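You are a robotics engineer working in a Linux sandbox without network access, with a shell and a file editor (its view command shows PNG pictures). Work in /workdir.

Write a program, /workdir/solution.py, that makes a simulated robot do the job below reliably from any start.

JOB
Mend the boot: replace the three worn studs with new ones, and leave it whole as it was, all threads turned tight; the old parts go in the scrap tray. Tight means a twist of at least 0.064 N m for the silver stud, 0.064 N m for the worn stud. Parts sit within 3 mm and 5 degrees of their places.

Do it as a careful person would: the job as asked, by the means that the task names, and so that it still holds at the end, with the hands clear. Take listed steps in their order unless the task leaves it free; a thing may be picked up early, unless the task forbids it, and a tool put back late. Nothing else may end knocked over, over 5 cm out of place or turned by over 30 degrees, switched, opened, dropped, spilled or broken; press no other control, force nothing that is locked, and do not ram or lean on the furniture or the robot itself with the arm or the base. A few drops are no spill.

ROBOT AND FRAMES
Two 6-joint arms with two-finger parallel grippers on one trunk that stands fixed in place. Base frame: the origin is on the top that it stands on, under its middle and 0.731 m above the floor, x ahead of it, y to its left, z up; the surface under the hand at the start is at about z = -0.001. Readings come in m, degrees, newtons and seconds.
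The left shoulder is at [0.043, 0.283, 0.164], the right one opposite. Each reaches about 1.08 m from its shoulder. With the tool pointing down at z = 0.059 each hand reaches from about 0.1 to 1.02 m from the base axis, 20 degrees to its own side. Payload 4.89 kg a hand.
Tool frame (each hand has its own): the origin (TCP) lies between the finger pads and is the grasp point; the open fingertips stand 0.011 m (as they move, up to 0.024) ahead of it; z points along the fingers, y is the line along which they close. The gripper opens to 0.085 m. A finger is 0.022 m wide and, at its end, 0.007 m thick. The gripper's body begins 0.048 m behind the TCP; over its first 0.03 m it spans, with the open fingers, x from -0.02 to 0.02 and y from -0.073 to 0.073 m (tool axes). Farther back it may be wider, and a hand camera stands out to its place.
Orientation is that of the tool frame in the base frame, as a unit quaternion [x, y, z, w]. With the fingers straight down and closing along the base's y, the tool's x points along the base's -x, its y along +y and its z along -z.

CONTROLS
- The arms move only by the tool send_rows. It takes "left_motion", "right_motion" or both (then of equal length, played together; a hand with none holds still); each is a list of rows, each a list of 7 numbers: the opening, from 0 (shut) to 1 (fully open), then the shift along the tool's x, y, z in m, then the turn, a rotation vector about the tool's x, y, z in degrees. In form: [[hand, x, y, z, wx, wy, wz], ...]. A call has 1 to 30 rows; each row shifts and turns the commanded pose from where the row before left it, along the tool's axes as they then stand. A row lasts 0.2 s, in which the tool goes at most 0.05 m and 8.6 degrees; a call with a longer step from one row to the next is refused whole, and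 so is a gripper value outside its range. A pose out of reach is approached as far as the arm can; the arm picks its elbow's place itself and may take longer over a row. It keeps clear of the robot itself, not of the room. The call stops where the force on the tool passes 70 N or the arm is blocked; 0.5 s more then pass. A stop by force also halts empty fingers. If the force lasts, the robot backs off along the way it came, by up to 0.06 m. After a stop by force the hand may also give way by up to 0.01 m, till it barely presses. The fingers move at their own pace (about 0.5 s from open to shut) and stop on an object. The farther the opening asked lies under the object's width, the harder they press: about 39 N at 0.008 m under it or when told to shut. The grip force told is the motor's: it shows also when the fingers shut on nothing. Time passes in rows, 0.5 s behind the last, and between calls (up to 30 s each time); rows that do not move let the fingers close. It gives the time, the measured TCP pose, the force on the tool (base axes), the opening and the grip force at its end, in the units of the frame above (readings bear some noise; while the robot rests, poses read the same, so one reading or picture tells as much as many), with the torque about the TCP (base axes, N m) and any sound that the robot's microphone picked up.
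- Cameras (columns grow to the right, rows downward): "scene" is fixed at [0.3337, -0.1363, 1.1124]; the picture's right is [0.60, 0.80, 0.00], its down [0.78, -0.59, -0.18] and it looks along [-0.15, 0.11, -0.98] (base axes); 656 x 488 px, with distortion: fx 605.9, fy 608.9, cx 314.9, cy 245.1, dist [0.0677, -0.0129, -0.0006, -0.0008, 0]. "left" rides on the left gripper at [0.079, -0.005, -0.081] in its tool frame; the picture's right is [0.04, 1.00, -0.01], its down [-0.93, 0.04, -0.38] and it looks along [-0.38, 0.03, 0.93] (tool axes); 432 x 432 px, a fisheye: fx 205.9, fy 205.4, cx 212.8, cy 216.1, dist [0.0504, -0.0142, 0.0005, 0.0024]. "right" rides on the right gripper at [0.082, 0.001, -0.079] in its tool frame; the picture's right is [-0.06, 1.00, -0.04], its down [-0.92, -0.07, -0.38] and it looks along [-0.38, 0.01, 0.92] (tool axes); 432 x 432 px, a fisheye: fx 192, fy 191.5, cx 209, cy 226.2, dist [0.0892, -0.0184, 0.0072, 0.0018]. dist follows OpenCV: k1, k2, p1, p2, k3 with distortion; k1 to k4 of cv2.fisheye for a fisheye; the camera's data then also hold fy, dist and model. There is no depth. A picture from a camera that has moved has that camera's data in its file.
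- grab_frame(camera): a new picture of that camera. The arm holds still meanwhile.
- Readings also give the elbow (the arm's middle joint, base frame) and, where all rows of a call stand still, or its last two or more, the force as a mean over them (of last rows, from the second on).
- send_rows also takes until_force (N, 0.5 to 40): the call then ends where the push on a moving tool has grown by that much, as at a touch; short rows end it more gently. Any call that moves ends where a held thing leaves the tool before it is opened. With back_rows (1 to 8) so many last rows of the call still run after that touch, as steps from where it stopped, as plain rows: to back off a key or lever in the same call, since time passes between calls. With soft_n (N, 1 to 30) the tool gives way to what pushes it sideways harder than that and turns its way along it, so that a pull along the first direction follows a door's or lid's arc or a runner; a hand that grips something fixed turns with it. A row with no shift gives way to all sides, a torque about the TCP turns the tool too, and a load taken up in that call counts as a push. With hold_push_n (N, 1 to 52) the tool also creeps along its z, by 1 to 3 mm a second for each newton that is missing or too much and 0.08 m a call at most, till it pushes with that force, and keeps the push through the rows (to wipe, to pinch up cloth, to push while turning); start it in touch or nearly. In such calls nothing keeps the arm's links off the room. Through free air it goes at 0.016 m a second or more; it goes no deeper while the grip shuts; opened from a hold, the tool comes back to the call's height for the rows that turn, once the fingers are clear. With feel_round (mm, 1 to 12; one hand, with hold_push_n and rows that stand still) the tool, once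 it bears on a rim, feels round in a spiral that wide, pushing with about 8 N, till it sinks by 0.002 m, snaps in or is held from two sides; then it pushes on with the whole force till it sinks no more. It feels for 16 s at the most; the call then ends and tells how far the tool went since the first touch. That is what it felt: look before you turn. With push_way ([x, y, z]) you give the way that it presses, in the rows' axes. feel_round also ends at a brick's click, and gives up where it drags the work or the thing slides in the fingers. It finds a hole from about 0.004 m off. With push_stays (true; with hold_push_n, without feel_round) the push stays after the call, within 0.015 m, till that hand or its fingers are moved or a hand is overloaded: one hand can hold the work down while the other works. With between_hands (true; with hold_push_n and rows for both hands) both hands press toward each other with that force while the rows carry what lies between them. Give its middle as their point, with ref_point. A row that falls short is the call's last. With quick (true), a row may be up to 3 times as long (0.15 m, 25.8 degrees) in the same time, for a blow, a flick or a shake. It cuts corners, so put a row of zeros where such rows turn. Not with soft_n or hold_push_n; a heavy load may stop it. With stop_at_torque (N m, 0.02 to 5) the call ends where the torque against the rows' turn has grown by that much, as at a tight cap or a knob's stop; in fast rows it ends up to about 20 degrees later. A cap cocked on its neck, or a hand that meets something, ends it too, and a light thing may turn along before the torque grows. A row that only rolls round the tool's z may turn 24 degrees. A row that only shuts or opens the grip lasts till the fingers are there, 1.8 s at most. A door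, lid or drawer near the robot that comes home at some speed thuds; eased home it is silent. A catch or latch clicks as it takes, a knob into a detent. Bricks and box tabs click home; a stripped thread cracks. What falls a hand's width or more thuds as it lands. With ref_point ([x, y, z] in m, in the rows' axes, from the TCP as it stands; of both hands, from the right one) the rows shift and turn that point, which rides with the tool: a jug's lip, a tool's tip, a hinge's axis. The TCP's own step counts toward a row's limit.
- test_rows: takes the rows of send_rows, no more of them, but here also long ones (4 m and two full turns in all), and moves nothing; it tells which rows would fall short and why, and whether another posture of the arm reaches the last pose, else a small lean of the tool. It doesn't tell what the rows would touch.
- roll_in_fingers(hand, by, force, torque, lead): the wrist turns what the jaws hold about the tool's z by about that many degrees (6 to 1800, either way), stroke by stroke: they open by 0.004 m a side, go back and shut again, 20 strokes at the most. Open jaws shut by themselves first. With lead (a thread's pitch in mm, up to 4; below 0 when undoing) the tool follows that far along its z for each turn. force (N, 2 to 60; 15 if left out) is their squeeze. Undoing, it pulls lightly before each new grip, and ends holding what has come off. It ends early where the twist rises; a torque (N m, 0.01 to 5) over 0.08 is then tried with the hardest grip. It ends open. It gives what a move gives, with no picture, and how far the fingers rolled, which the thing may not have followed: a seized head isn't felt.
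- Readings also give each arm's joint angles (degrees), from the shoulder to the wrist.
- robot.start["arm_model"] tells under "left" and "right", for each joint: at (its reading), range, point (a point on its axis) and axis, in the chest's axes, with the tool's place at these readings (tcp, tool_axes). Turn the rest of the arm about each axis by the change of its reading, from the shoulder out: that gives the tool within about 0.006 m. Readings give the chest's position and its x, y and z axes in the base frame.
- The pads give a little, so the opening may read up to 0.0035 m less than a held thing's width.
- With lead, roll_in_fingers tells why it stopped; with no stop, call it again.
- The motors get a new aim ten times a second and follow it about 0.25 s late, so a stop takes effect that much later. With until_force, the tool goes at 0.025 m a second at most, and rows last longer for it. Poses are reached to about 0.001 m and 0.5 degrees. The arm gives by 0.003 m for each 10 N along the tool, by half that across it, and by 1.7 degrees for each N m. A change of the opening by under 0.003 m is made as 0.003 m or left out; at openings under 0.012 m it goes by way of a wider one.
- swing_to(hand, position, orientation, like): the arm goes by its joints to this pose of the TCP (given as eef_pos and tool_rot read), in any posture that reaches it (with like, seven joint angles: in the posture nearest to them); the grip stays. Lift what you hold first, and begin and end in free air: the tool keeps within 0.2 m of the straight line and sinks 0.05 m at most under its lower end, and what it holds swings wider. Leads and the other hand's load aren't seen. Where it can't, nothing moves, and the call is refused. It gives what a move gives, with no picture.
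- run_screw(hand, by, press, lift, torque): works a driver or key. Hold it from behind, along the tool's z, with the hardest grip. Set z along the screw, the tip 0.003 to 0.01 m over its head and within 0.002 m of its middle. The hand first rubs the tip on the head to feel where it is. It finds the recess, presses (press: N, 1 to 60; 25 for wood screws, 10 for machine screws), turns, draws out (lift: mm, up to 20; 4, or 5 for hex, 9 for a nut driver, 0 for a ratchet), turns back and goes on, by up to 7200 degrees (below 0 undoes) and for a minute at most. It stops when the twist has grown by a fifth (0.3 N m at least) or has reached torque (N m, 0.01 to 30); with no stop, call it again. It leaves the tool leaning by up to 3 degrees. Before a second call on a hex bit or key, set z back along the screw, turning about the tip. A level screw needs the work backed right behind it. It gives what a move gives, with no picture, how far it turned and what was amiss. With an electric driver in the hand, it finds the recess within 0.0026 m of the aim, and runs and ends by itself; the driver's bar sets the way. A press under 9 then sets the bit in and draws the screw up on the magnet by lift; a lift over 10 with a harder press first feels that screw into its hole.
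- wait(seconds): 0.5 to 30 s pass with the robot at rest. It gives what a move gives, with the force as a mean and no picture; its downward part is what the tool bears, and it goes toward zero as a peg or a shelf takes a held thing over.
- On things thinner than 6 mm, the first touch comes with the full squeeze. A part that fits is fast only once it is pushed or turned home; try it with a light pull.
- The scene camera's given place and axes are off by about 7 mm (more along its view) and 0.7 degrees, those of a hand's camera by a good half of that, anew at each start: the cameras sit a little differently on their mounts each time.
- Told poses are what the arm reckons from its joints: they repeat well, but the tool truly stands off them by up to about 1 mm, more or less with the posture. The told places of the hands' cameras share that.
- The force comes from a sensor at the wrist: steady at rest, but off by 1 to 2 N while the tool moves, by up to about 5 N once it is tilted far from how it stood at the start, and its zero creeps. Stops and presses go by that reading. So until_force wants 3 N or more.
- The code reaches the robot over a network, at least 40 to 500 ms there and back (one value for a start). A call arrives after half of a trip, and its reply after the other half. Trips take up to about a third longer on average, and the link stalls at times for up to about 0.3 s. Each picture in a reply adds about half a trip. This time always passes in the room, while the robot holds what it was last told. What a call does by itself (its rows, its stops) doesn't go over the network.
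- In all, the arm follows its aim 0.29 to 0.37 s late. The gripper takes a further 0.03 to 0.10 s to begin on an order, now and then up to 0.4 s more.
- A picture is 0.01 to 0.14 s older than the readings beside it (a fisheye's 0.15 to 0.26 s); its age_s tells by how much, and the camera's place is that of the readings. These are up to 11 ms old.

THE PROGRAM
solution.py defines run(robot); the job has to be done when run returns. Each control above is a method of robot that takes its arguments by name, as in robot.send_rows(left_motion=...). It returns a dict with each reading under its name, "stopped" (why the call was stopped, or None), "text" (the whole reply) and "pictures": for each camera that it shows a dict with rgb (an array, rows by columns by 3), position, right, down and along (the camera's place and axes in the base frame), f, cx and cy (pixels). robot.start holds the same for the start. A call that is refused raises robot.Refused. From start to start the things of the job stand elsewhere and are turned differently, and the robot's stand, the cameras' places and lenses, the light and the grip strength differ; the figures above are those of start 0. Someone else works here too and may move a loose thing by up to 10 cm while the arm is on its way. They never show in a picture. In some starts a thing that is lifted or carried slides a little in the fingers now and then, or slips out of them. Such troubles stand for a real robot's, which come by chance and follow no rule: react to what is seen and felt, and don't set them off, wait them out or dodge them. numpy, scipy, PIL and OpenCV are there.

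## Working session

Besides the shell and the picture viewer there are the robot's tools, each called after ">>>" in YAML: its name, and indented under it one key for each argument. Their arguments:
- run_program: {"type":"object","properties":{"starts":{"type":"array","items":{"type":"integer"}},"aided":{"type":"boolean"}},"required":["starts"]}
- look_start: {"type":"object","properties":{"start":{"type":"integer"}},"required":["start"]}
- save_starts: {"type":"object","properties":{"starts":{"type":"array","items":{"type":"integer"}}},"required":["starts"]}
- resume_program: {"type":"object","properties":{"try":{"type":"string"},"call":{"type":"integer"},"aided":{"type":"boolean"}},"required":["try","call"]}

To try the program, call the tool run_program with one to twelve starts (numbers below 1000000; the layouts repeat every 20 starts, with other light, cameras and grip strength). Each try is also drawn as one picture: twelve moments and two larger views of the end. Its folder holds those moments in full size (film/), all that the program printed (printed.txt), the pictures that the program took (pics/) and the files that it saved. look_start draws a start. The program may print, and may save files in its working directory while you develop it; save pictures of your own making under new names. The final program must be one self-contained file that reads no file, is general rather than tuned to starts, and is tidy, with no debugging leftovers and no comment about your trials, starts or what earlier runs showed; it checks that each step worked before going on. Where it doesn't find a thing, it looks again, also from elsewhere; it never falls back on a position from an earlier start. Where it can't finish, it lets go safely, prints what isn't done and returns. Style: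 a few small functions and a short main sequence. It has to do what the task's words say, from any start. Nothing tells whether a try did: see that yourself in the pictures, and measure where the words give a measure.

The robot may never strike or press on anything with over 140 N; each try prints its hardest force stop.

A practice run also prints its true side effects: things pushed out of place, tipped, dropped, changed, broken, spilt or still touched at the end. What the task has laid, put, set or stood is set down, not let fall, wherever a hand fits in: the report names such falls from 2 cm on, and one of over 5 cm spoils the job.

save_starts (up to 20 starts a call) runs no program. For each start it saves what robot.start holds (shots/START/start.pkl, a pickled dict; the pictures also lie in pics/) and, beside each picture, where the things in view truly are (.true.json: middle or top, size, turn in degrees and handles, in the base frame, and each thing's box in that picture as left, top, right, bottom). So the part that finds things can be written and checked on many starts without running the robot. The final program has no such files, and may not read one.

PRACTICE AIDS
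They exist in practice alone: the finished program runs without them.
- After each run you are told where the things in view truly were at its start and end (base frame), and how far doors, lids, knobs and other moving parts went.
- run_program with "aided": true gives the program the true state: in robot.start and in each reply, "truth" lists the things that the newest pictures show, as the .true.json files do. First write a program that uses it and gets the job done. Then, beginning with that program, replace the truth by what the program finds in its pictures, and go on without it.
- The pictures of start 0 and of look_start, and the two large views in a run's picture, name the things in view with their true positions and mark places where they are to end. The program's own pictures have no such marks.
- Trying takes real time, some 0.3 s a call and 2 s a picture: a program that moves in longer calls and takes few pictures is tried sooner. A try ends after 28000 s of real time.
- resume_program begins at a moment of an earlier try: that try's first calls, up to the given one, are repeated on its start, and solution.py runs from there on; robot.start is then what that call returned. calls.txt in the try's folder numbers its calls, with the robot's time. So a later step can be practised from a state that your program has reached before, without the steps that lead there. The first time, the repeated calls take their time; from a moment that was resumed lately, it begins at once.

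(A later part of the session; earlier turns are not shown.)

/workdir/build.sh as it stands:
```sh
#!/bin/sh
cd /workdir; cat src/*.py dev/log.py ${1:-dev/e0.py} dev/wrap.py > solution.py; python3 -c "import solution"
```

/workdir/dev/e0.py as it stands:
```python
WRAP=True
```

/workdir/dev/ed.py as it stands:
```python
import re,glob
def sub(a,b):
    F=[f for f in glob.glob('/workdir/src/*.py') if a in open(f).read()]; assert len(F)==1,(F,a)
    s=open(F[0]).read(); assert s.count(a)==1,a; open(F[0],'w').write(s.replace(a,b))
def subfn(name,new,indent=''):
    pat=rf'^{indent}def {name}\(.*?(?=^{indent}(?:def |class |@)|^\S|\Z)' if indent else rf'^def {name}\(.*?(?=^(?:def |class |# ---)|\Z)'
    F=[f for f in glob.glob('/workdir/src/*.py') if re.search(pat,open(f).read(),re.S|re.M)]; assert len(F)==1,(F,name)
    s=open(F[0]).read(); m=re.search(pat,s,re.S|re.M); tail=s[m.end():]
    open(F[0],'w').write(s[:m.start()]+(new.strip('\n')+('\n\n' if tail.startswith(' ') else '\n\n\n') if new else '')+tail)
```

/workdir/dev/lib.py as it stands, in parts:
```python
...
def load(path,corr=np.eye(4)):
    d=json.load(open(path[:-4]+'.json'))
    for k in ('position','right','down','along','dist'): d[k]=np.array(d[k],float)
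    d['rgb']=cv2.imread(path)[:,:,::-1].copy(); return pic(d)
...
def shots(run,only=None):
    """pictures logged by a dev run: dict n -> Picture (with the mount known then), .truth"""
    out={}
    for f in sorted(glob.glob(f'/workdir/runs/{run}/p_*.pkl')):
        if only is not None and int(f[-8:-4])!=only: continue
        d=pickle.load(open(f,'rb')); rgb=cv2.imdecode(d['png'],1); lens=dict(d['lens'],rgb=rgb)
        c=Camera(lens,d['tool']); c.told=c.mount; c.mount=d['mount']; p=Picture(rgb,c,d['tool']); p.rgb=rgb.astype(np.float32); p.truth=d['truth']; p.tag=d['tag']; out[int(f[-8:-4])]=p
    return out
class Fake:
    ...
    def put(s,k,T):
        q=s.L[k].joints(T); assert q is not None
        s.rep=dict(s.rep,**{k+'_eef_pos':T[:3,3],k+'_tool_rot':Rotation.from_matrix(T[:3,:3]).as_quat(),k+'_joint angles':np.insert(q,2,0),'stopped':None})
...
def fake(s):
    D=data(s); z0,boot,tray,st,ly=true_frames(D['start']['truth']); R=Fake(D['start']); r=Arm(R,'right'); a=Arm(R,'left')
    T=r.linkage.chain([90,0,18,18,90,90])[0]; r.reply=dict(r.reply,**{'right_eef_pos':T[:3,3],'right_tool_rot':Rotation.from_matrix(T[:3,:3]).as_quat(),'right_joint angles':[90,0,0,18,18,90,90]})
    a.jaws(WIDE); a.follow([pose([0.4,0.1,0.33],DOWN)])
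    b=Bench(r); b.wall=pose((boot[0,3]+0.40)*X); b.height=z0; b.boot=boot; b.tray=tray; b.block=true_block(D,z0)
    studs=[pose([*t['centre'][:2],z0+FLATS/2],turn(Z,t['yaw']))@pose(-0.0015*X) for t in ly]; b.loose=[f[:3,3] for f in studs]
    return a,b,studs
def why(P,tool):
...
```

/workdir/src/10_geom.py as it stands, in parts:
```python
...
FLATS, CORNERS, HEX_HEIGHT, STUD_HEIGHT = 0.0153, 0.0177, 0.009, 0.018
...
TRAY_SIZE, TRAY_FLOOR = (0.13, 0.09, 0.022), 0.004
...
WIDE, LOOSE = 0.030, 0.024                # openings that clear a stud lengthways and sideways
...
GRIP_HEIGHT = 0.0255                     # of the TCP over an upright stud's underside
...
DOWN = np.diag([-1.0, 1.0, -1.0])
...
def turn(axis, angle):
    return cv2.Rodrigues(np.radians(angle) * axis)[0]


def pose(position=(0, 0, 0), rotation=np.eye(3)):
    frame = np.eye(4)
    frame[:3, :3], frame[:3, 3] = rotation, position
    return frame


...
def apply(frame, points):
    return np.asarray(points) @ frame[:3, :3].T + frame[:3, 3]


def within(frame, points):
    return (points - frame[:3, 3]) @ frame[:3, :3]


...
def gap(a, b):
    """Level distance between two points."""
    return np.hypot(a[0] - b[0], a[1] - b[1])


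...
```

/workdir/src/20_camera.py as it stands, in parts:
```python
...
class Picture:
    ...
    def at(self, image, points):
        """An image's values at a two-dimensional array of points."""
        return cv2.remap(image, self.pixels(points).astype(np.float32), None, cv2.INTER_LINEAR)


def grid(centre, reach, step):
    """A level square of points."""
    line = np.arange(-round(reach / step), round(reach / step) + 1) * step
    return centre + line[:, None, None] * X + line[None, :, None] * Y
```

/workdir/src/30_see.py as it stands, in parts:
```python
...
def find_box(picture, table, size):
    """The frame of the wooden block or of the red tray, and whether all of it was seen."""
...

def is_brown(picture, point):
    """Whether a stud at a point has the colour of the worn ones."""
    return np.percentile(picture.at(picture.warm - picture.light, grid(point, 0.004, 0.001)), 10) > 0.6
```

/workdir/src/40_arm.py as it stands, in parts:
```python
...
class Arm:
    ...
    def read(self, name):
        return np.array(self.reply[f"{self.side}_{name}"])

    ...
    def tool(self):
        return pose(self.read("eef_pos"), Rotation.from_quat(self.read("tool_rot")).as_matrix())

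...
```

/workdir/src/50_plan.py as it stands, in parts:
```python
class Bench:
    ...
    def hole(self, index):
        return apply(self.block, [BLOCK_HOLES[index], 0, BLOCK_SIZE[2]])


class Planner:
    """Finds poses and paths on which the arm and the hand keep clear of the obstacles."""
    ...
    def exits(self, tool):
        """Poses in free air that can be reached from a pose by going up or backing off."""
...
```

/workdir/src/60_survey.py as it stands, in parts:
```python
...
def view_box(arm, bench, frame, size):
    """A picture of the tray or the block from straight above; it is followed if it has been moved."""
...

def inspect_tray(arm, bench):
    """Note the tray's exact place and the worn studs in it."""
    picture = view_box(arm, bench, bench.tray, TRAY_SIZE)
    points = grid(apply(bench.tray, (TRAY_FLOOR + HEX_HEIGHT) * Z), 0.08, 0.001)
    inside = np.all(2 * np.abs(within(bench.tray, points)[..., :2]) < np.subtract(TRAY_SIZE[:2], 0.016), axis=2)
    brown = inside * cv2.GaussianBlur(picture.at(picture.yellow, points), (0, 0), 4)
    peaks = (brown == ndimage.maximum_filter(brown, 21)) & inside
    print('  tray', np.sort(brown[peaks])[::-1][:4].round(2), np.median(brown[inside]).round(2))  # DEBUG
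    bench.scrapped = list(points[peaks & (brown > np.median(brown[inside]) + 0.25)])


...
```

View /workdir/tmp/a.png

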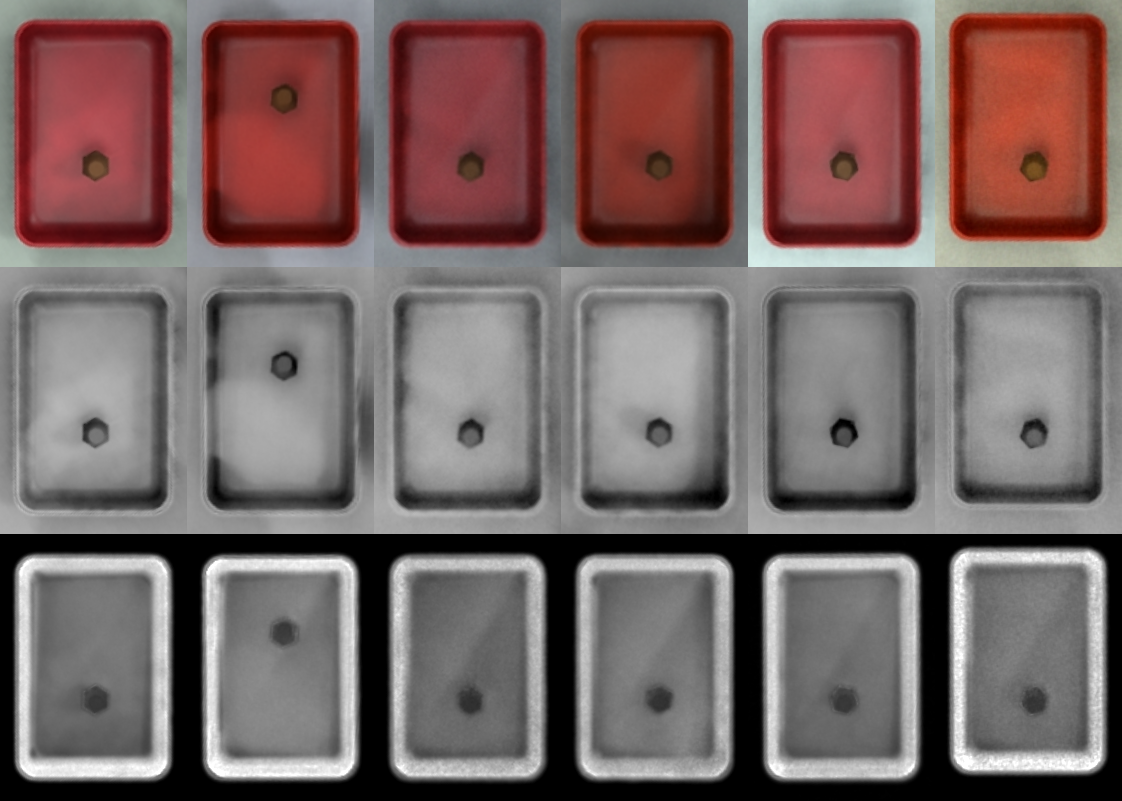

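```bash
cd /workdir && cat > tmp/e.py <<'EOF'
exec(open('dev/ed.py').read())
subfn('inspect_tray','''
def inspect_tray(arm, bench):
    """Note the tray's exact place and the worn studs in it."""
    picture = view_box(arm, bench, bench.tray, TRAY_SIZE)
    bench.scrapped = find_scrap(picture, bench.tray)
''')
sub('''def is_brown(picture, point):''','''def find_scrap(picture, tray):
    """The worn studs in the tray, which are darker and less red than it."""
    points = grid(apply(tray, (TRAY_FLOOR + HEX_HEIGHT) * Z), 0.08, 0.001)
    inside = np.all(2 * np.abs(within(tray, points)[..., :2]) < np.subtract(TRAY_SIZE[:2], 0.016), axis=2)
    glow = picture.at(picture.light + 2 * (picture.warm - picture.yellow), points)
    dull = cv2.GaussianBlur(inside * (np.median(glow[inside]) - glow), (0, 0), 4)
    print('  tray', np.sort(dull[(dull == ndimage.maximum_filter(dull, 21))])[::-1][:5].round(2))  # DEBUG
    return [point for point in points[(dull == ndimage.maximum_filter(dull, 21)) & (dull > 0.55)] if is_brown(picture, point)]


def is_brown(picture, point):''')
EOF
python3 tmp/e.py && ./build.sh && cat > tmp/t.py <<'EOF'
exec(open('dev/lib.py').read())
for s in (0,2,6,10,12,18):
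    for n,p in shots(f'025_start{s}').items():
        if 'inspect_tray' in p.tag:
            z=[t for t in p.truth if t['name']=='scrap tray' and 'top' in t][0]['top'][2]-0.004
            print(s,n,len(find_scrap(p,find_box(p,z,TRAY_SIZE)[0])))
EOF
python3 tmp/t.py | paste - - 
```

```text
  tray [0.62 0.41 0.36 0.   0.  ]	0 82 1
  tray [0.48 0.39 0.37 0.3  0.16]	0 204 0
  tray [0.9  0.4  0.31 0.22 0.21]	0 262 1
  tray [0.95 0.55 0.38 0.34 0.23]	0 423 2
  tray [0.94 0.57 0.38 0.32 0.23]	0 569 2
  tray [0.74 0.56 0.52 0.42 0.27]	2 82 2
  tray [0.67 0.53 0.52 0.4  0.28]	2 185 1
  tray [1.03 0.38 0.35 0.31 0.24]	2 243 1
  tray [1.21 0.55 0.54 0.4  0.37]	2 459 2
  tray [1.06 0.56 0.42 0.3  0.29]	2 652 2
  tray [0.55 0.41 0.39 0.28 0.  ]	6 82 0
  tray [0.42 0.33 0.32 0.19 0.11]	6 156 0
  tray [0.6  0.4  0.28 0.27 0.25]	6 273 1
  tray [1.01 0.38 0.26 0.23 0.16]	6 331 1
  tray [0.94 0.45 0.27 0.22 0.18]	6 571 1
  tray [0.67 0.46 0.4  0.26 0.  ]	10 82 1
  tray [0.62 0.39 0.36 0.3  0.18]	10 199 1
  tray [1.03 0.65 0.35 0.31 0.21]	10 300 2
  tray [1.08 0.59 0.44 0.32 0.19]	10 461 2
  tray [1.05 0.69 0.36 0.33 0.15]	10 618 2
  tray [0.56 0.34 0.29 0.24 0.2 ]	12 82 1
  tray [0.52 0.37 0.26 0.14 0.06]	12 228 0
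  tray [0.98 0.39 0.27 0.16 0.13]	12 287 1
  tray [0.97 0.47 0.28 0.18 0.12]	12 438 1
  tray [0.97 0.47 0.29 0.19 0.12]	12 662 1
  tray [0.58 0.42 0.32 0.21 0.15]	18 82 1
  tray [0.6  0.37 0.33 0.2  0.18]	18 205 1
  tray [1.05 0.38 0.33 0.15 0.08]	18 264 1
  tray [1.08 0.44 0.35 0.19 0.16]	18 479 1
  tray [1.08 0.42 0.35 0.2  0.18]	18 617 1
```

>>> run_program:
  starts: [1,3,4,5,7,8,9,11,13,14]
  aided: true

```text
start 1: the program ran to its end; ended at 909 s after 519 calls; force stops 0; side effects: none; picture: runs/026_start1/film.png
truly, at the start (base frame, m): silver stud middle [0.133, -0.222, -0.001], turned 175.0 degrees; silver stud middle [0.284, 0.101, 0.145], turned -91.0 degrees; silver stud middle [0.232, -0.024, 0.145], turned -91.0 degrees; silver stud middle [0.213, -0.246, 0.016], turned 114.0 degrees; silver stud middle [0.176, -0.339, -0.001], turned -174.0 degrees; silver stud middle [0.28, -0.085, 0.145], turned -91.0 degrees; worn stud middle [0.243, 0.102, 0.145], turned -91.0 degrees; worn stud middle [0.29, -0.025, 0.145], turned -91.0 degrees; worn stud middle [0.234, -0.084, 0.145], turned -91.0 degrees; scrap tray top [0.321, -0.255, -0.004], turned -88.0 degrees; rugby boot middle [0.261, 0.003, 0.065], turned -91.0 degrees
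truly, at the end (base frame, m): silver stud middle [0.289, -0.025, 0.145], turned -7.0 degrees; silver stud middle [0.283, 0.101, 0.145], turned -91.0 degrees; silver stud middle [0.231, -0.024, 0.145], turned -91.0 degrees; silver stud middle [0.242, 0.102, 0.145], turned 160.0 degrees; silver stud middle [0.176, -0.339, -0.001], turned -174.0 degrees; silver stud middle [0.279, -0.085, 0.145], turned -91.0 degrees; worn stud middle [0.321, -0.254, 0.008], turned 120.0 degrees; worn stud middle [0.321, -0.275, 0.008], turned 120.0 degrees; worn stud middle [0.321, -0.236, 0.008], turned 120.0 degrees; scrap tray top [0.321, -0.255, -0.004], turned -88.0 degrees; rugby boot middle [0.26, 0.004, 0.065], turned -91.0 degrees; scrap tray middle [0.321, -0.255, 0.003], turned -88.0 degrees; stud block middle [0.213, -0.246, 0.001], turned -103.0 degrees

start 3: the program ran to its end; ended at 1187 s after 791 calls; force stops 0; side effects: none; picture: runs/026_start3/film.png
truly, at the start (base frame, m): silver stud middle [0.095, -0.067, 0.004], turned 41.0 degrees; silver stud middle [0.272, 0.125, 0.149], turned -97.0 degrees; silver stud middle [0.208, 0.006, 0.149], turned -97.0 degrees; silver stud middle [0.186, -0.256, 0.02], turned 23.0 degrees; silver stud middle [0.139, -0.206, 0.004], turned -168.0 degrees; silver stud middle [0.249, -0.059, 0.149], turned -97.0 degrees; worn stud middle [0.231, 0.13, 0.149], turned -97.0 degrees; worn stud middle [0.265, -0.001, 0.149], turned -97.0 degrees; worn stud middle [0.204, -0.054, 0.149], turned -97.0 degrees; scrap tray top [0.345, -0.199, 0.0], turned -91.0 degrees; rugby boot middle [0.24, 0.031, 0.07], turned -97.0 degrees
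truly, at the end (base frame, m): silver stud middle [0.203, -0.054, 0.149], turned 20.0 degrees; silver stud middle [0.271, 0.125, 0.149], turned -97.0 degrees; silver stud middle [0.207, 0.006, 0.149], turned -97.0 degrees; silver stud middle [0.231, 0.13, 0.149], turned 100.0 degrees; silver stud middle [0.265, -0.001, 0.149], turned 30.0 degrees; silver stud middle [0.249, -0.059, 0.149], turned -97.0 degrees; worn stud middle [0.342, -0.2, 0.012], turned 119.0 degrees; worn stud middle [0.346, -0.178, 0.012], turned 120.0 degrees; worn stud middle [0.343, -0.24, 0.012], turned 120.0 degrees; scrap tray top [0.345, -0.199, 0.0], turned -91.0 degrees; rugby boot middle [0.239, 0.03, 0.07], turned -97.0 degrees

start 4: the program ran to its end; ended at 919 s after 476 calls; force stops 0; side effects: none; picture: runs/026_start4/film.png
truly, at the start (base frame, m): silver stud middle [0.165, -0.347, 0.002], turned -100.0 degrees; silver stud middle [0.312, 0.076, 0.147], turned -94.0 degrees; silver stud middle [0.254, -0.047, 0.147], turned -94.0 degrees; silver stud middle [0.271, -0.275, 0.018], turned -6.0 degrees; silver stud middle [0.192, -0.195, 0.002], turned 56.0 degrees; silver stud middle [0.299, -0.11, 0.147], turned -94.0 degrees; worn stud middle [0.271, 0.079, 0.147], turned -94.0 degrees; worn stud middle [0.312, -0.05, 0.147], turned -94.0 degrees; worn stud middle [0.253, -0.107, 0.147], turned -94.0 degrees; scrap tray top [0.398, -0.283, -0.002], turned -93.0 degrees; rugby boot middle [0.285, -0.02, 0.067], turned -94.0 degrees
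truly, at the end (base frame, m): silver stud middle [0.165, -0.347, 0.002], turned -100.0 degrees; silver stud middle [0.309, 0.076, 0.147], turned -94.0 degrees; silver stud middle [0.252, -0.047, 0.147], turned -94.0 degrees; silver stud middle [0.31, -0.051, 0.147], turned 18.0 degrees; silver stud middle [0.269, 0.078, 0.147], turned 41.0 degrees; silver stud middle [0.297, -0.11, 0.147], turned -94.0 degrees; worn stud middle [0.397, -0.284, 0.01], turned 119.0 degrees; worn stud middle [0.396, -0.322, 0.01], turned 120.0 degrees; worn stud middle [0.402, -0.262, 0.01], turned 120.0 degrees; scrap tray top [0.399, -0.283, -0.002], turned -93.0 degrees; stud block middle [0.271, -0.275, 0.003], turned -75.0 degrees; rugby boot middle [0.283, -0.021, 0.067], turned -94.0 degrees

start 5: the program ran to its end; ended at 227 s after 133 calls; force stops 0; side effects: none; picture: runs/026_start5/film.png
truly, at the start (base frame, m): silver stud middle [0.18, -0.328, 0.002], turned -105.0 degrees; silver stud middle [0.297, 0.167, 0.148], turned -95.0 degrees; silver stud middle [0.237, 0.046, 0.148], turned -95.0 degrees; silver stud middle [0.223, -0.176, 0.018], turned 60.0 degrees; silver stud middle [0.164, -0.291, 0.002], turned -49.0 degrees; silver stud middle [0.281, -0.018, 0.148], turned -95.0 degrees; worn stud middle [0.257, 0.171, 0.148], turned -95.0 degrees; worn stud middle [0.295, 0.041, 0.148], turned -95.0 degrees; worn stud middle [0.235, -0.014, 0.148], turned -95.0 degrees; scrap tray top [0.34, -0.178, -0.002], turned -89.0 degrees; rugby boot middle [0.269, 0.072, 0.068], turned -95.0 degrees; scrap tray middle [0.34, -0.178, 0.005], turned -89.0 degrees
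truly, at the end (base frame, m): silver stud middle [0.18, -0.328, 0.002], turned -105.0 degrees; silver stud middle [0.297, 0.167, 0.148], turned -95.0 degrees; silver stud middle [0.237, 0.046, 0.148], turned -95.0 degrees; silver stud middle [0.221, -0.179, 0.018], turned 60.0 degrees; silver stud middle [0.215, -0.227, 0.018], turned -41.0 degrees; silver stud middle [0.281, -0.018, 0.148], turned -95.0 degrees; worn stud middle [0.257, 0.171, 0.148], turned -95.0 degrees; worn stud middle [0.235, -0.014, 0.148], turned -95.0 degrees; scrap tray top [0.34, -0.178, -0.002], turned -89.0 degrees; stud block middle [0.221, -0.179, 0.003], turned -98.0 degrees; scrap tray middle [0.34, -0.178, 0.005], turned -89.0 degrees; rugby boot middle [0.269, 0.072, 0.068], turned -95.0 degrees

start 7: the program ran to its end; ended at 166 s after 134 calls; force stops 0; side effects: none; picture: runs/026_start7/film.png
truly, at the start (base frame, m): silver stud middle [0.157, 0.053, 0.0], turned -57.0 degrees; silver stud middle [0.29, 0.188, 0.146], turned -91.0 degrees; silver stud middle [0.237, 0.064, 0.146], turned -91.0 degrees; silver stud middle [0.229, -0.172, 0.017], turned -28.0 degrees; silver stud middle [0.154, -0.283, 0.0], turned -160.0 degrees; silver stud middle [0.285, 0.003, 0.146], turned -91.0 degrees; worn stud middle [0.249, 0.189, 0.146], turned -91.0 degrees; worn stud middle [0.295, 0.062, 0.146], turned -91.0 degrees; worn stud middle [0.239, 0.004, 0.146], turned -91.0 degrees; scrap tray top [0.354, -0.152, -0.003], turned -69.0 degrees; scrap tray middle [0.354, -0.152, 0.004], turned -69.0 degrees; rugby boot middle [0.267, 0.091, 0.066], turned -91.0 degrees; stud block middle [0.229, -0.172, 0.002], turned -77.0 degrees
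truly, at the end (base frame, m): silver stud middle [0.157, 0.053, 0.0], turned -57.0 degrees; silver stud middle [0.29, 0.188, 0.146], turned -91.0 degrees; silver stud middle [0.237, 0.064, 0.146], turned -91.0 degrees; silver stud middle [0.229, -0.172, 0.017], turned -28.0 degrees; silver stud middle [0.154, -0.283, 0.0], turned -160.0 degrees; silver stud middle [0.285, 0.003, 0.146], turned -91.0 degrees; worn stud middle [0.249, 0.189, 0.146], turned -91.0 degrees; worn stud middle [0.295, 0.062, 0.146], turned -91.0 degrees; worn stud middle [0.239, 0.004, 0.146], turned -91.0 degrees; scrap tray top [0.354, -0.152, -0.003], turned -69.0 degrees; rugby boot middle [0.267, 0.091, 0.066], turned -91.0 degrees; stud block middle [0.229, -0.172, 0.002], turned -77.0 degrees; scrap tray middle [0.354, -0.152, 0.004], turned -69.0 degrees

start 8: the program ran to its end; ended at 689 s after 514 calls; force stops 0; side effects: none; picture: runs/026_start8/film.png
truly, at the start (base frame, m): silver stud middle [0.127, -0.061, 0.005], turned 106.0 degrees; silver stud middle [0.257, 0.145, 0.151], turned -88.0 degrees; silver stud middle [0.211, 0.017, 0.151], turned -88.0 degrees; silver stud middle [0.202, -0.2, 0.022], turned -109.0 degrees; silver stud middle [0.184, -0.296, 0.005], turned 34.0 degrees; silver stud middle [0.262, -0.041, 0.151], turned -88.0 degrees; worn stud middle [0.216, 0.144, 0.151], turned -88.0 degrees; worn stud middle [0.269, 0.019, 0.151], turned -88.0 degrees; worn stud middle [0.216, -0.042, 0.151], turned -88.0 degrees; scrap tray top [0.313, -0.222, 0.002], turned -83.0 degrees; rugby boot middle [0.239, 0.046, 0.071], turned -88.0 degrees; scrap tray middle [0.313, -0.222, 0.009], turned -83.0 degrees
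truly, at the end (base frame, m): silver stud middle [0.127, -0.061, 0.005], turned 106.0 degrees; silver stud middle [0.258, 0.145, 0.151], turned -88.0 degrees; silver stud middle [0.214, 0.017, 0.151], turned -88.0 degrees; silver stud middle [0.217, 0.143, 0.151], turned -79.0 degrees; silver stud middle [0.184, -0.296, 0.005], turned 34.0 degrees; silver stud middle [0.265, -0.041, 0.151], turned -88.0 degrees; worn stud middle [0.311, -0.223, 0.014], turned 119.0 degrees; worn stud middle [0.311, -0.203, 0.014], turned 120.0 degrees; worn stud middle [0.219, -0.043, 0.151], turned -88.0 degrees; scrap tray top [0.313, -0.223, 0.002], turned -83.0 degrees; rugby boot middle [0.241, 0.046, 0.071], turned -88.0 degrees

start 9: the program ran to its end; ended at 1487 s after 794 calls; force stops 0; side effects: none; picture: runs/026_start9/film.png
truly, at the start (base frame, m): silver stud middle [0.229, -0.339, 0.007], turned 83.0 degrees; silver stud middle [0.35, 0.138, 0.153], turned -93.0 degrees; silver stud middle [0.293, 0.015, 0.153], turned -93.0 degrees; silver stud middle [0.261, -0.217, 0.023], turned -85.0 degrees; silver stud middle [0.183, -0.177, 0.007], turned -147.0 degrees; silver stud middle [0.339, -0.048, 0.153], turned -93.0 degrees; worn stud middle [0.309, 0.141, 0.153], turned -93.0 degrees; worn stud middle [0.351, 0.012, 0.153], turned -93.0 degrees; worn stud middle [0.293, -0.045, 0.153], turned -93.0 degrees; scrap tray top [0.364, -0.271, 0.003], turned -98.0 degrees; scrap tray middle [0.364, -0.271, 0.01], turned -98.0 degrees; rugby boot middle [0.324, 0.042, 0.073], turned -93.0 degrees; stud block middle [0.261, -0.217, 0.008], turned -101.0 degrees
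truly, at the end (base frame, m): silver stud middle [0.309, 0.142, 0.153], turned 179.0 degrees; silver stud middle [0.35, 0.139, 0.153], turned -93.0 degrees; silver stud middle [0.294, 0.016, 0.153], turned -93.0 degrees; silver stud middle [0.352, 0.013, 0.153], turned 40.0 degrees; silver stud middle [0.293, -0.044, 0.153], turned -29.0 degrees; silver stud middle [0.339, -0.046, 0.153], turned -93.0 degrees; worn stud middle [0.366, -0.252, 0.015], turned 119.0 degrees; worn stud middle [0.364, -0.29, 0.015], turned 120.0 degrees; worn stud middle [0.366, -0.272, 0.015], turned 120.0 degrees; scrap tray top [0.365, -0.271, 0.003], turned -98.0 degrees; rugby boot middle [0.324, 0.043, 0.073], turned -93.0 degrees; stud block middle [0.261, -0.218, 0.008], turned -101.0 degrees; scrap tray middle [0.365, -0.271, 0.01], turned -98.0 degrees

start 11: the program ran to its end; ended at 1099 s after 671 calls; force stops 0; side effects: none; picture: runs/026_start11/film.png
truly, at the start (base frame, m): silver stud middle [0.181, -0.111, 0.001], turned 33.0 degrees; silver stud middle [0.299, 0.175, 0.147], turned -99.0 degrees; silver stud middle [0.23, 0.059, 0.147], turned -99.0 degrees; silver stud middle [0.217, -0.151, 0.017], turned -38.0 degrees; silver stud middle [0.136, -0.231, 0.001], turned -40.0 degrees; silver stud middle [0.269, -0.008, 0.147], turned -99.0 degrees; worn stud middle [0.259, 0.182, 0.147], turned -99.0 degrees; worn stud middle [0.287, 0.05, 0.147], turned -99.0 degrees; worn stud middle [0.223, -0.001, 0.147], turned -99.0 degrees; scrap tray top [0.312, -0.221, -0.003], turned -94.0 degrees; scrap tray middle [0.312, -0.221, 0.004], turned -94.0 degrees; rugby boot middle [0.263, 0.082, 0.067], turned -99.0 degrees
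truly, at the end (base frame, m): silver stud middle [0.26, 0.183, 0.147], turned 14.0 degrees; silver stud middle [0.3, 0.176, 0.147], turned -100.0 degrees; silver stud middle [0.224, -0.104, 0.017], turned -149.0 degrees; worn stud middle [0.311, -0.201, 0.009], turned 120.0 degrees; worn stud middle [0.311, -0.236, 0.009], turned 120.0 degrees; worn stud middle [0.31, -0.26, 0.009], turned 120.0 degrees; scrap tray top [0.312, -0.222, -0.003], turned -94.0 degrees; stud block middle [0.216, -0.152, 0.002], turned -98.0 degrees; scrap tray middle [0.312, -0.222, 0.004], turned -94.0 degrees; rugby boot middle [0.263, 0.083, 0.067], turned -100.0 degrees

start 13: the program ran to its end; ended at 1118 s after 579 calls; force stops 0; side effects: none; picture: runs/026_start13/film.png
truly, at the start (base frame, m): silver stud middle [0.157, 0.048, 0.002], turned -126.0 degrees; silver stud middle [0.33, 0.146, 0.147], turned -96.0 degrees; silver stud middle [0.268, 0.025, 0.147], turned -96.0 degrees; silver stud middle [0.207, -0.185, 0.018], turned -161.0 degrees; silver stud middle [0.123, -0.226, 0.002], turned 65.0 degrees; silver stud middle [0.311, -0.039, 0.147], turned -96.0 degrees; worn stud middle [0.289, 0.15, 0.147], turned -96.0 degrees; worn stud middle [0.326, 0.019, 0.147], turned -96.0 degrees; worn stud middle [0.265, -0.035, 0.147], turned -96.0 degrees; scrap tray top [0.314, -0.206, -0.002], turned -109.0 degrees; rugby boot middle [0.3, 0.05, 0.068], turned -96.0 degrees
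truly, at the end (base frame, m): silver stud middle [0.329, 0.146, 0.147], turned -94.0 degrees; silver stud middle [0.328, 0.02, 0.147], turned -131.0 degrees; silver stud middle [0.315, -0.04, 0.147], turned -94.0 degrees; worn stud middle [0.319, -0.189, 0.01], turned 120.0 degrees; worn stud middle [0.307, -0.225, 0.01], turned 120.0 degrees; worn stud middle [0.328, -0.169, 0.01], turned 90.0 degrees; scrap tray top [0.314, -0.207, -0.002], turned -109.0 degrees; scrap tray middle [0.314, -0.207, 0.005], turned -109.0 degrees; stud block middle [0.207, -0.186, 0.003], turned -98.0 degrees; rugby boot middle [0.301, 0.05, 0.068], turned -94.0 degrees

start 14: the program ran to its end; ended at 1344 s after 593 calls; force stops 0; side effects: none; picture: runs/026_start14/film.png
truly, at the start (base frame, m): silver stud middle [0.38, 0.001, -0.002], turned -61.0 degrees; silver stud middle [0.269, 0.229, 0.143], turned -81.0 degrees; silver stud middle [0.24, 0.096, 0.143], turned -81.0 degrees; silver stud middle [0.218, -0.186, 0.014], turned 173.0 degrees; silver stud middle [0.132, 0.046, -0.002], turned 42.0 degrees; silver stud middle [0.297, 0.045, 0.143], turned -81.0 degrees; worn stud middle [0.229, 0.222, 0.143], turned -81.0 degrees; worn stud middle [0.297, 0.105, 0.143], turned -81.0 degrees; worn stud middle [0.252, 0.038, 0.143], turned -81.0 degrees; scrap tray top [0.341, -0.16, -0.006], turned -116.0 degrees; scrap tray middle [0.341, -0.16, 0.001], turned -116.0 degrees; rugby boot middle [0.264, 0.129, 0.064], turned -81.0 degrees
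truly, at the end (base frame, m): silver stud middle [0.228, 0.222, 0.143], turned 120.0 degrees; silver stud middle [0.239, 0.096, 0.143], turned -81.0 degrees; worn stud middle [0.347, -0.142, 0.006], turned 150.0 degrees; worn stud middle [0.333, -0.176, 0.006], turned 120.0 degrees; worn stud middle [0.324, -0.196, 0.006], turned 90.0 degrees; scrap tray top [0.341, -0.16, -0.006], turned -116.0 degrees; stud block middle [0.219, -0.187, -0.001], turned -78.0 degrees; scrap tray middle [0.341, -0.16, 0.001], turned -116.0 degrees; rugby boot middle [0.264, 0.128, 0.064], turned -81.0 degrees
```

```bash
cd /workdir && cat > dev/sb.sh <<'EOF'
#!/bin/sh
# setbacks with context: sb.sh RUN [lines before] [max setbacks]
for d in runs/$1*; do echo "== $d $(grep STATE $d/log.txt | tail -1 | tr -d "',")"; grep -v '^  #.*j6=[-0-9.]*\( STOP\)\?$' $d/log.txt | grep -v 'picture\|^     err\|  seat \|  twist\|torque grew\|  block \|  tray \|^STATE\|^cal\|boot err' | grep -m ${3:-3} -B ${2:-3} 'Setback\|Error' | cut -c1-230; done
EOF
chmod +x dev/sb.sh; dev/sb.sh 026 4 2
```

```text
== runs/026_start1 STATE [tight fitted fitted tight empty fitted] set() 0
  pull -2.9 0.0
  pull -3.2 0.0
  pull -0.6 0.0019
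  set down 0.004500681392474889
Setback: the seat is not empty, or no new stud is at hand
Setback: the seat is not empty, or no new stud is at hand
== runs/026_start11 STATE [tight fitted fitted tight empty fitted] {2} 0
  pull -5.2 -0.0001
  pull -7.2 0.0
  pull -0.9 0.0019
  set down 0.0063014932125432695
Setback: the seat is not empty, or no new stud is at hand
--
  width 0.0175
  hole [-0.0005  0.0006  0.    ] 1.13 tilt 70.0 0.0175
  hop 0 [-0.1 -0.1 -3.4]
  new [-0.0014 -0.0023  0.009 ] 0.6
Setback: a stud's place cannot be reached
== runs/026_start13 STATE [tight tight tight tight tight tight] set() 0
    ~~~~^^^^^^^^^^^^^^^^^^^^^^^^^^^^^^^^^^^^^^^^^^^
  File "solution.py", line 736, in view
    ~~~~^^^^^^^^^^^^^^^^^^^^^^^^^^^^^^^^^^^^^^^^
  File "solution.py", line 50, in need
    raise Setback(complaint)
<run_path>.Setback: the camera has no clear way
== runs/026_start14 STATE [tight tight tight tight tight tight] set() 0
    ~~~~^^^^^^^^^^^^^^^^^^^^^^^^^^^^^^^^^^^^^^^^^^^
  File "solution.py", line 736, in view
    ~~~~^^^^^^^^^^^^^^^^^^^^^^^^^^^^^^^^^^^^^^^^
  File "solution.py", line 50, in need
    raise Setback(complaint)
<run_path>.Setback: the camera has no clear way
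== runs/026_start3 STATE [tight tight tight tight tight tight] set() 0
  pull -5.8 0.0
  pull -5.6 0.0
  pull -0.4 0.0017
  set down 0.006000863015890194
Setback: the seat is not empty, or no new stud is at hand
--
  hop 0 [ 0.2  0.6 -3.5]
  examine [ 0.0939 -0.068   0.0039] 40 0 0.76 0.01
  pick 15.0 yaw 90 cost 1.88 touch -0.0004
  width 0.0125
Setback: the stud was missed
== runs/026_start4 STATE [tight fitted fitted tight empty fitted] set() 0
  pull -4.2 0.0001
  pull -4.7 0.0
  pull -0.3 0.0019
  set down 0.006300967730998003
Setback: the seat is not empty, or no new stud is at hand
--
  examine [ 0.2969 -0.318   0.0194] 42 90 0.25 0.09
  examine [ 0.2721 -0.2741  0.0194] -68 0 0.22 0.04
  examine [-0.0948 -0.1719  0.0014] 53 90 0.23 0.06
  examine [-0.096  -0.1189  0.0014] -88 0 0.24 0.04
Setback: a stud was not found
== runs/026_start5 STATE [worn fitted fitted worn worn fitted] {0 1} 0
  pick 20.0 yaw -180 cost 0 touch 0.0001
  width 0.0177
  hole [ 0.0002 -0.0012  0.    ] 1.54 tilt 70.0 0.0172
  hop 0 [-0.1 -0.1 -3.2]
Setback: the camera has no clear way
Setback: the camera has no clear way
== runs/026_start7 
  examine [ 0.1555 -0.283   0.0002] -162 0 0.65 0.04
  examine [ 0.2168 -0.13    0.0182] 11 90 0.21 0.02
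  examine [ 0.3668 -0.0897  0.0042] 45 90 0.37 0.03
  examine [0.1569 0.0546 0.0002] -58 0 0.67 0.01
Setback: a stud is no longer where it lay
Setback: the camera has no clear way
== runs/026_start8 STATE [tight fitted fitted empty worn fitted] set() 0
  pull -3.5 0.0
  pull -3.0 0.0
  pull -0.5 0.0018
  set down 0.007400844304626522
Setback: the seat is not empty, or no new stud is at hand
--
  examine [-0.1574 -0.2918  0.0058] 26 90 0.23 0.05
  examine [-0.1345 -0.1854  0.0058] 18 90 0.23 0.08
  examine [-0.1787  0.0592  0.0058] 66 0 0.24 0.31
  examine [-0.1595  0.0311  0.0058] 31 90 0.23 0.08
Setback: a stud was not found
== runs/026_start9 STATE [tight tight tight tight tight tight] set() 0
  examine [ 0.2284 -0.3402  0.0069] 83 0 0.75 0.01
  pick 20.0 yaw -180 cost 0 touch -0.0005
  width 0.0176
  #105 t=151.5/116 l30  p=[0.2281, -0.3284, 0.138] F=[0.3, 0.2, -0.4] Tz=-0.01 w=0.0116 gf=0.0 j6=-31.7 STOP >> stopped in row 5 (left hand): the held thing left the tool; the commanded pose is now the measured one
Setback: stopped in row 5 (left hand): the held thing left the tool; the commanded pose is now the measured one
--
  mouth 0.00010049049416868683
  pushed 0.0
  turned 0.0001
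  pull 0.2 0.0012
Setback: the thread did not take
```

```bash
cd /workdir && for s in 1 4 5 7 8 13; do echo == $s; grep 'tray \|examine \[\|Setback\| block ' runs/026_start$s/log.txt | head -14 | cut -c1-140; done; tail -12 runs/026_start5/log.txt | cut -c1-200
```

```text
== 1
  tray [0.68 0.45 0.43 0.31 0.07]
  block [0.   0.51 0.  ] [np.float64(0.3), np.float64(0.55), np.float64(0.36)]
  examine [ 0.2012 -0.289   0.0178] 25 90 0.23 0.02
  examine [ 0.236  -0.2069  0.0178] 51 0 0.25 0.1
  examine [ 0.135  -0.2218 -0.0002] 174 0 0.59 0.06
  examine [ 0.135  -0.2221 -0.0002] 176 0 0.61 0.0
  tray [0.6  0.42 0.41 0.3  0.21]
  tray [1.26 0.6  0.38 0.34 0.33]
  tray [1.28 1.26 0.49 0.37 0.26]
Setback: the seat is not empty, or no new stud is at hand
  tray [1.31 1.24 1.2  0.59 0.28]
  block [0. 0. 0.] [np.float64(0.22), np.float64(0.26), np.float64(0.25)]
Setback: the seat is not empty, or no new stud is at hand
  tray [1.34 1.26 1.24 0.56 0.31]
== 4
  tray [0.69 0.5  0.38 0.3  0.11]
  block [0.   0.43 0.  ] [np.float64(0.22), np.float64(0.48), np.float64(0.3)]
  examine [ 0.192  -0.196   0.0014] 56 0 0.73 0.02
  examine [ 0.192  -0.1963  0.0014] 56 0 0.76 0.01
  examine [ 0.1598 -0.2105  0.0014] 90 0 0.73 0.01
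  tray [0.66 0.52 0.34 0.22 0.18]
  tray [1.21 0.58 0.44 0.27 0.24]
  tray [1.22 1.17 0.62 0.45 0.19]
Setback: the seat is not empty, or no new stud is at hand
  tray [1.19 1.17 1.14 0.54 0.31]
  block [0. 0. 0.] [np.float64(0.22), np.float64(0.24), np.float64(0.24)]
  examine [ 0.2711 -0.2227  0.0194] 54 90 0.27 0.06
  examine [ 0.2969 -0.318   0.0194] 42 90 0.25 0.09
  examine [ 0.2721 -0.2741  0.0194] -68 0 0.22 0.04
== 5
  tray [0.62 0.46 0.38 0.37 0.  ]
  block [0.  0.5 0. ] [np.float64(0.28), np.float64(0.56), np.float64(0.43)]
  examine [ 0.2157 -0.227   0.0199] 11 90 0.24 0.02
  examine [ 0.2442 -0.1244  0.0199] 63 0 0.26 0.13
  examine [ 0.1628 -0.29    0.0019] -50 0 0.72 0.06
  examine [ 0.1628 -0.29    0.0019] -48 0 0.58 0.0
Setback: the camera has no clear way
Setback: the camera has no clear way
Setback: the camera has no clear way
Setback: the camera has no clear way
    raise Setback(complaint)
<run_path>.Setback: the camera has no clear way
== 7
  tray [0.45 0.39 0.31 0.24 0.  ]
  block [0.   0.52 0.  ] [np.float64(0.28), np.float64(0.52), np.float64(0.31)]
  examine [ 0.2259 -0.2237  0.0182] -88 21 0.22 0.12
  examine [ 0.1555 -0.283   0.0002] -162 0 0.65 0.04
  examine [ 0.2168 -0.13    0.0182] 11 90 0.21 0.02
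  examine [ 0.3668 -0.0897  0.0042] 45 90 0.37 0.03
  examine [0.1569 0.0546 0.0002] -58 0 0.67 0.01
Setback: a stud is no longer where it lay
Setback: the camera has no clear way
Setback: the camera has no clear way
Setback: the camera has no clear way
    raise Setback(complaint)
<run_path>.Setback: the camera has no clear way
== 8
  tray [0.74 0.63 0.49 0.36 0.  ]
  block [0.   0.53 0.  ] [np.float64(0.3), np.float64(0.51), np.float64(0.39)]
  tray [0.63 0.48 0.43 0.41 0.21]
  tray [1.07 0.52 0.39 0.39 0.36]
Setback: the seat is not empty, or no new stud is at hand
  tray [1.2  1.1  0.44 0.41 0.36]
  block [0. 0. 0.] [np.float64(0.32), np.float64(0.32), np.float64(0.26)]
  examine [ 0.1273 -0.0631  0.0058] 107 0 0.65 0.04
  examine [0.1146 0.3788 0.0058] 35 0 0.44 0.22
  examine [0.1045 0.3738 0.0058] 7 90 0.6 0.3
  examine [0.1048 0.3752 0.0058] 42 90 0.6 0.29
  examine [0.0878 0.3877 0.0058] 57 90 0.39 0.28
  examine [0.0915 0.3778 0.0058] -147 0 0.36 0.25
  examine [0.0852 0.3832 0.0058] 14 90 0.37 0.32
== 13
  tray [0.51 0.31 0.31 0.29 0.18]
  block [0.   0.39 0.  ] [np.float64(0.32), np.float64(0.52), np.float64(0.37)]
  examine [ 0.2005 -0.229   0.02  ] 39 90 0.22 0.04
  examine [ 0.1222 -0.2273  0.002 ] 65 0 0.58 0.03
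  examine [ 0.2152 -0.1488  0.02  ] -112 0 0.24 0.06
  examine [0.1579 0.0488 0.002 ] -125 0 0.63 0.05
  examine [0.1579 0.0493 0.002 ] -126 0 0.55 0.01
  examine [ 0.122  -0.2273  0.002 ] 64 0 0.7 0.01
  tray [0.47 0.4  0.25 0.17 0.09]
  tray [0.9  0.42 0.35 0.2  0.11]
  tray [0.91 0.86 0.4  0.37 0.25]
  tray [0.98 0.87 0.83 0.39 0.22]
  block [0. 0. 0.] [np.float64(0.27), np.float64(0.26), np.float64(0.27)]
    raise Setback(complaint)
    try: _run(robot)
         ~~~~^^^^^^^
  File "solution.py", line 1236, in run
    view(arm, bench, TOUR[0] * (1 - Z), TOUR[0][2])
    ~~~~^^^^^^^^^^^^^^^^^^^^^^^^^^^^^^^^^^^^^^^^^^^
  File "solution.py", line 736, in view
    need(picture, "the camera has no clear way")
    ~~~~^^^^^^^^^^^^^^^^^^^^^^^^^^^^^^^^^^^^^^^^
  File "solution.py", line 50, in need
    raise Setback(complaint)
<run_path>.Setback: the camera has no clear way
```

```bash
cd /workdir && cat > tmp/t.py <<'EOF'
exec(open('dev/lib.py').read())
def scores(picture,tray,mode):
    points = grid(apply(tray, (TRAY_FLOOR + HEX_HEIGHT) * Z), 0.08, 0.001)
    inside = np.all(2 * np.abs(within(tray, points)[..., :2]) < np.subtract(TRAY_SIZE[:2], 0.016), axis=2)
    w,y,l=[cv2.GaussianBlur(picture.at(i,points),(0,0),3) for i in (picture.warm,picture.yellow,picture.light)]
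    if mode==0: d=y/np.maximum(w,0.3); d=d-np.median(d[inside])
    if mode==1: d=y-w*np.median((y/w)[inside])
    if mode==2: d=y/np.maximum(w,0.3)
    d=d*inside
    m=(d == ndimage.maximum_filter(d, 21))&inside
    return d[m],points[m]
R={m:([],[]) for m in range(3)}
for run in sorted(glob.glob('runs/02[56]*')):
    for f in glob.glob(run+'/p_*.pkl'):
        if 'inspect_tray' not in pickle.load(open(f,'rb'))['tag']: continue
        n=int(f[-8:-4]); p=shots(run[5:],n)[n]
        z=[t for t in p.truth if t['name']=='scrap tray' and 'top' in t][0]['top'][2]-0.004
        F=find_box(p,z,TRAY_SIZE)[0]; W=[t['centre'] for t in p.truth if t['name']=='worn stud' and t['centre'][2]<0.03]
        for m in R:
            for d,q in zip(*scores(p,F,m)): R[m][any(gap(q,w)<0.01 for w in W)].append(d)
for m in R: print(m,np.sort(R[m][0])[-6:].round(2),np.sort(R[m][1])[:6].round(2),len(R[m][1]),np.median(R[m][1]))
EOF
python3 tmp/t.py; grep -n -B8 -m1 Setback runs/026_start5/log.txt | cut -c1-200;  grep -n -B8 -A5 -m1 Setback runs/026_start7/log.txt | cut -c1-200
```

```text
0 [0.13 0.13 0.13 0.14 0.14 0.14] [0.34 0.34 0.37 0.4  0.4  0.4 ] 82 0.50212777
1 [0.24 0.25 0.26 0.28 0.28 0.29] [0.26 0.26 0.27 0.34 0.34 0.34] 82 0.39389187
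2 [0.32 0.32 0.32 0.33 0.33 0.34] [0.41 0.41 0.41 0.42 0.42 0.42] 82 0.529135
82-  #117 picture stand_in_block/clear_away
83-  hole [ 0.0002 -0.0012  0.    ] 1.54 tilt 70.0 0.0172
84-  #118 t=202.9/155 l16 {'until_force': 3.5} p=[0.2318, -0.233, 0.0305] F=[-1.3, -2.6, 0.9] Tz=-0.41 w=0.0172 gf=21.1 j6=9.1 STOP
85-  hop 0 [-0.1 -0.1 -3.2]
86-  #119 t=204.8/158 l1  p=[0.2318, -0.233, 0.0304] F=[-0.83, -2.1, 0.14] Tz=-0.42 w=0.0244 gf=0.1 j6=9.1
87-  #120 t=206.1/160 l1  p=[0.2318, -0.233, 0.0304] F=[-0.85, -2.06, 0.01] Tz=-0.38 w=0.0244 gf=0.0 j6=9.1
88-  #121 t=207.7/161 l3  p=[0.2316, -0.2332, 0.0559] F=[-0.4, -2.2, -0.3] Tz=-0.37 w=0.0244 gf=0.1 j6=9.1
89-STATE ['worn', 'fitted', 'fitted', 'worn', 'worn', 'fitted'] {0, 1} 0
90:Setback: the camera has no clear way
74-  #112 t=134.8/110 l9  p=[0.4421, -0.1264, 0.0629] F=[0.83, -0.11, -0.05] Tz=-0.02 w=0.0244 gf=0.0 j6=13.5
75-  #114 picture examine/search/take_stock
76-  examine [ 0.3668 -0.0897  0.0042] 45 90 0.37 0.03
77-  #116 t=140.6/115 l13  p=[0.1853, -0.0933, 0.2295] F=[1.03, 0.51, -0.3] Tz=-0.01 w=0.0244 gf=0.1 j6=1.4
78-  #118 picture search/take_stock
79-  #120 t=148.6/121 l28  p=[0.111, 0.1296, 0.0597] F=[0.25, 0.03, -0.11] Tz=-0.01 w=0.0244 gf=0.1 j6=173.3
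80-  #122 picture examine/search/take_stock
81-  examine [0.1569 0.0546 0.0002] -58 0 0.67 0.01
82:Setback: a stud is no longer where it lay
83-  #123 t=152.7/127 l1  p=[0.111, 0.1296, 0.0597] F=[0.13, -0.11, -0.1] Tz=-0.01 w=0.0304 gf=0.0 j6=173.3
84-  #124 t=153.6/128 l1  p=[0.111, 0.1296, 0.0597] F=[0.17, -0.09, -0.08] Tz=0.0 w=0.0304 gf=0.0 j6=173.3
85-  #125 t=154.9/129 l3  p=[0.1108, 0.1298, 0.0841] F=[0.1, 0.4, -0.9] Tz=-0.03 w=0.0304 gf=0.1 j6=173.3
86-Setback: the camera has no clear way
87-  #126 t=156.3/130 l1  p=[0.1109, 0.1297, 0.0845] F=[0.55, 0.6, -0.64] Tz=-0.02 w=0.0304 gf=0.0 j6=173.3/workdir/tmp/t.py:7: RuntimeWarning: invalid value encountered in divide
  if mode==1: d=y-w*np.median((y/w)[inside])
```

```bash
cd /workdir && cat > tmp/t.py <<'EOF'
exec(open('dev/lib.py').read())
a,b,st=fake(5); p=shots('026_start5',117)[117]; T=p.tool.copy(); T[:3,3]=[0.2316, -0.2332, 0.0559]
a.robot.put('left',T); a.reply=a.robot.rep; a.aim=T; b.loose=[]; b.filled={0,1}
P=Planner(a,b,0.0244); print(a.joints,why(P,T), b.hole(0))
for way in (Z,(Z-T[:3,2])/2,-T[:3,2]):
    print([why(P,pose(way*0.01*i)@T) for i in range(0,31,3)])
E=P.exits(T); print([e[:3,3] for e in E])
print('--- 11')
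a,b,st=fake(11); b.loose=[]; b.filled={0,1,2}
for h in range(3):
    foot=pose(b.hole(h)); P=Planner(a,b,LOOSE,foot[:3,3]); print(b.hole(h),[why(P,foot @ pose(GRIP_HEIGHT * Z+0.003*Z, turn(Z, yaw) @ DOWN)) for yaw in range(0,360,30)])
EOF
python3 tmp/t.py
```

```text
[55.2618 76.9235 17.5051 25.7924 66.3455  9.1832] 26mm hand[-0.01  0.02  0.02] vs [0.012 0.012 0.012] [ 0.2296 -0.129   0.012 ]
['26mm hand[-0.01  0.02  0.02] vs [0.012 0.012 0.012]', 'ik', 'ik', 'ik', 'ik', 'ik', 'ik', 'ik', 'ik', 'ik', 'ik']
['26mm hand[-0.01  0.02  0.02] vs [0.012 0.012 0.012]', 'ik', 'ik', 'ik', 'ik', 'ik', 'ik', 'ik', 'ik', 'ik', 'ik']
['26mm hand[-0.01  0.02  0.02] vs [0.012 0.012 0.012]', 'ik', 'ik', 'ik', 'ik', 'ik', 'ik', 'ik', 'ik', 'ik', 'ik']
[array([ 0.2316, -0.2332,  0.0559]), array([ 0.2316, -0.2332,  0.0559]), array([ 0.2316, -0.2332,  0.0559])]
--- 11
[ 0.2244 -0.1041  0.011 ] ['-25mm hand[ 0.    0.05 -0.07] vs [0.031 0.032 0.025]', '-6mm hand[ 0.    0.05 -0.07] vs [0.031 0.032 0.025]', '-10mm hand[-0.05  0.02 -0.09] vs [0.031 0.032 0.025]', '-9mm hand[-0.05 -0.02 -0.09] vs [0.031 0.032 0.025]', 'ik', '-22mm hand[ 0.   -0.05 -0.07] vs [0.031 0.032 0.025]', '-25mm hand[ 0.   -0.05 -0.07] vs [0.031 0.032 0.025]', '-6mm hand[ 0.   -0.05 -0.07] vs [0.031 0.032 0.025]', '-23mm hand[ 0.08 -0.   -0.1 ] vs [0.031 0.032 0.025]', '-22mm hand[ 0.08 -0.   -0.1 ] vs [0.031 0.032 0.025]', '-3mm hand[ 0.    0.05 -0.07] vs [0.031 0.032 0.025]', '-22mm hand[ 0.    0.05 -0.07] vs [0.031 0.032 0.025]']
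[ 0.217 -0.151  0.011] ['4mm hand[-0.01 -0.02  0.02] vs [0.075 0.025 0.009]', '4mm hand[-0.01 -0.02  0.02] vs [0.075 0.025 0.009]', '4mm hand[-0.01 -0.02  0.02] vs [0.075 0.025 0.009]', '4mm hand[-0.01 -0.02  0.02] vs [0.075 0.025 0.009]', 'ik', '4mm hand[-0.01 -0.02  0.02] vs [0.075 0.025 0.009]', '4mm hand[-0.01 -0.02  0.02] vs [0.075 0.025 0.009]', '4mm hand[-0.01 -0.02  0.02] vs [0.075 0.025 0.009]', '-7mm hand[ 0.08 -0.   -0.1 ] vs [0.031 0.032 0.025]', '-9mm hand[ 0.08 -0.   -0.1 ] vs [0.031 0.032 0.025]', '4mm hand[-0.01 -0.02  0.02] vs [0.075 0.025 0.009]', '4mm hand[-0.01 -0.02  0.02] vs [0.075 0.025 0.009]']
[ 0.2096 -0.1979  0.011 ] ['4mm hand[-0.01 -0.02  0.02] vs [0.075 0.025 0.009]', '4mm hand[-0.01 -0.02  0.02] vs [0.075 0.025 0.009]', '4mm hand[-0.01 -0.02  0.02] vs [0.075 0.025 0.009]', '4mm hand[-0.01 -0.02  0.02] vs [0.075 0.025 0.009]', 'ik', '4mm hand[-0.01 -0.02  0.02] vs [0.075 0.025 0.009]', '4mm hand[-0.01 -0.02  0.02] vs [0.075 0.025 0.009]', '4mm hand[-0.01 -0.02  0.02] vs [0.075 0.025 0.009]', '4mm hand[-0.01 -0.02  0.02] vs [0.075 0.025 0.009]', '4mm hand[-0.01 -0.02  0.02] vs [0.075 0.025 0.009]', '4mm hand[-0.01 -0.02  0.02] vs [0.075 0.025 0.009]', '4mm hand[-0.01 -0.02  0.02] vs [0.075 0.025 0.009]']
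```

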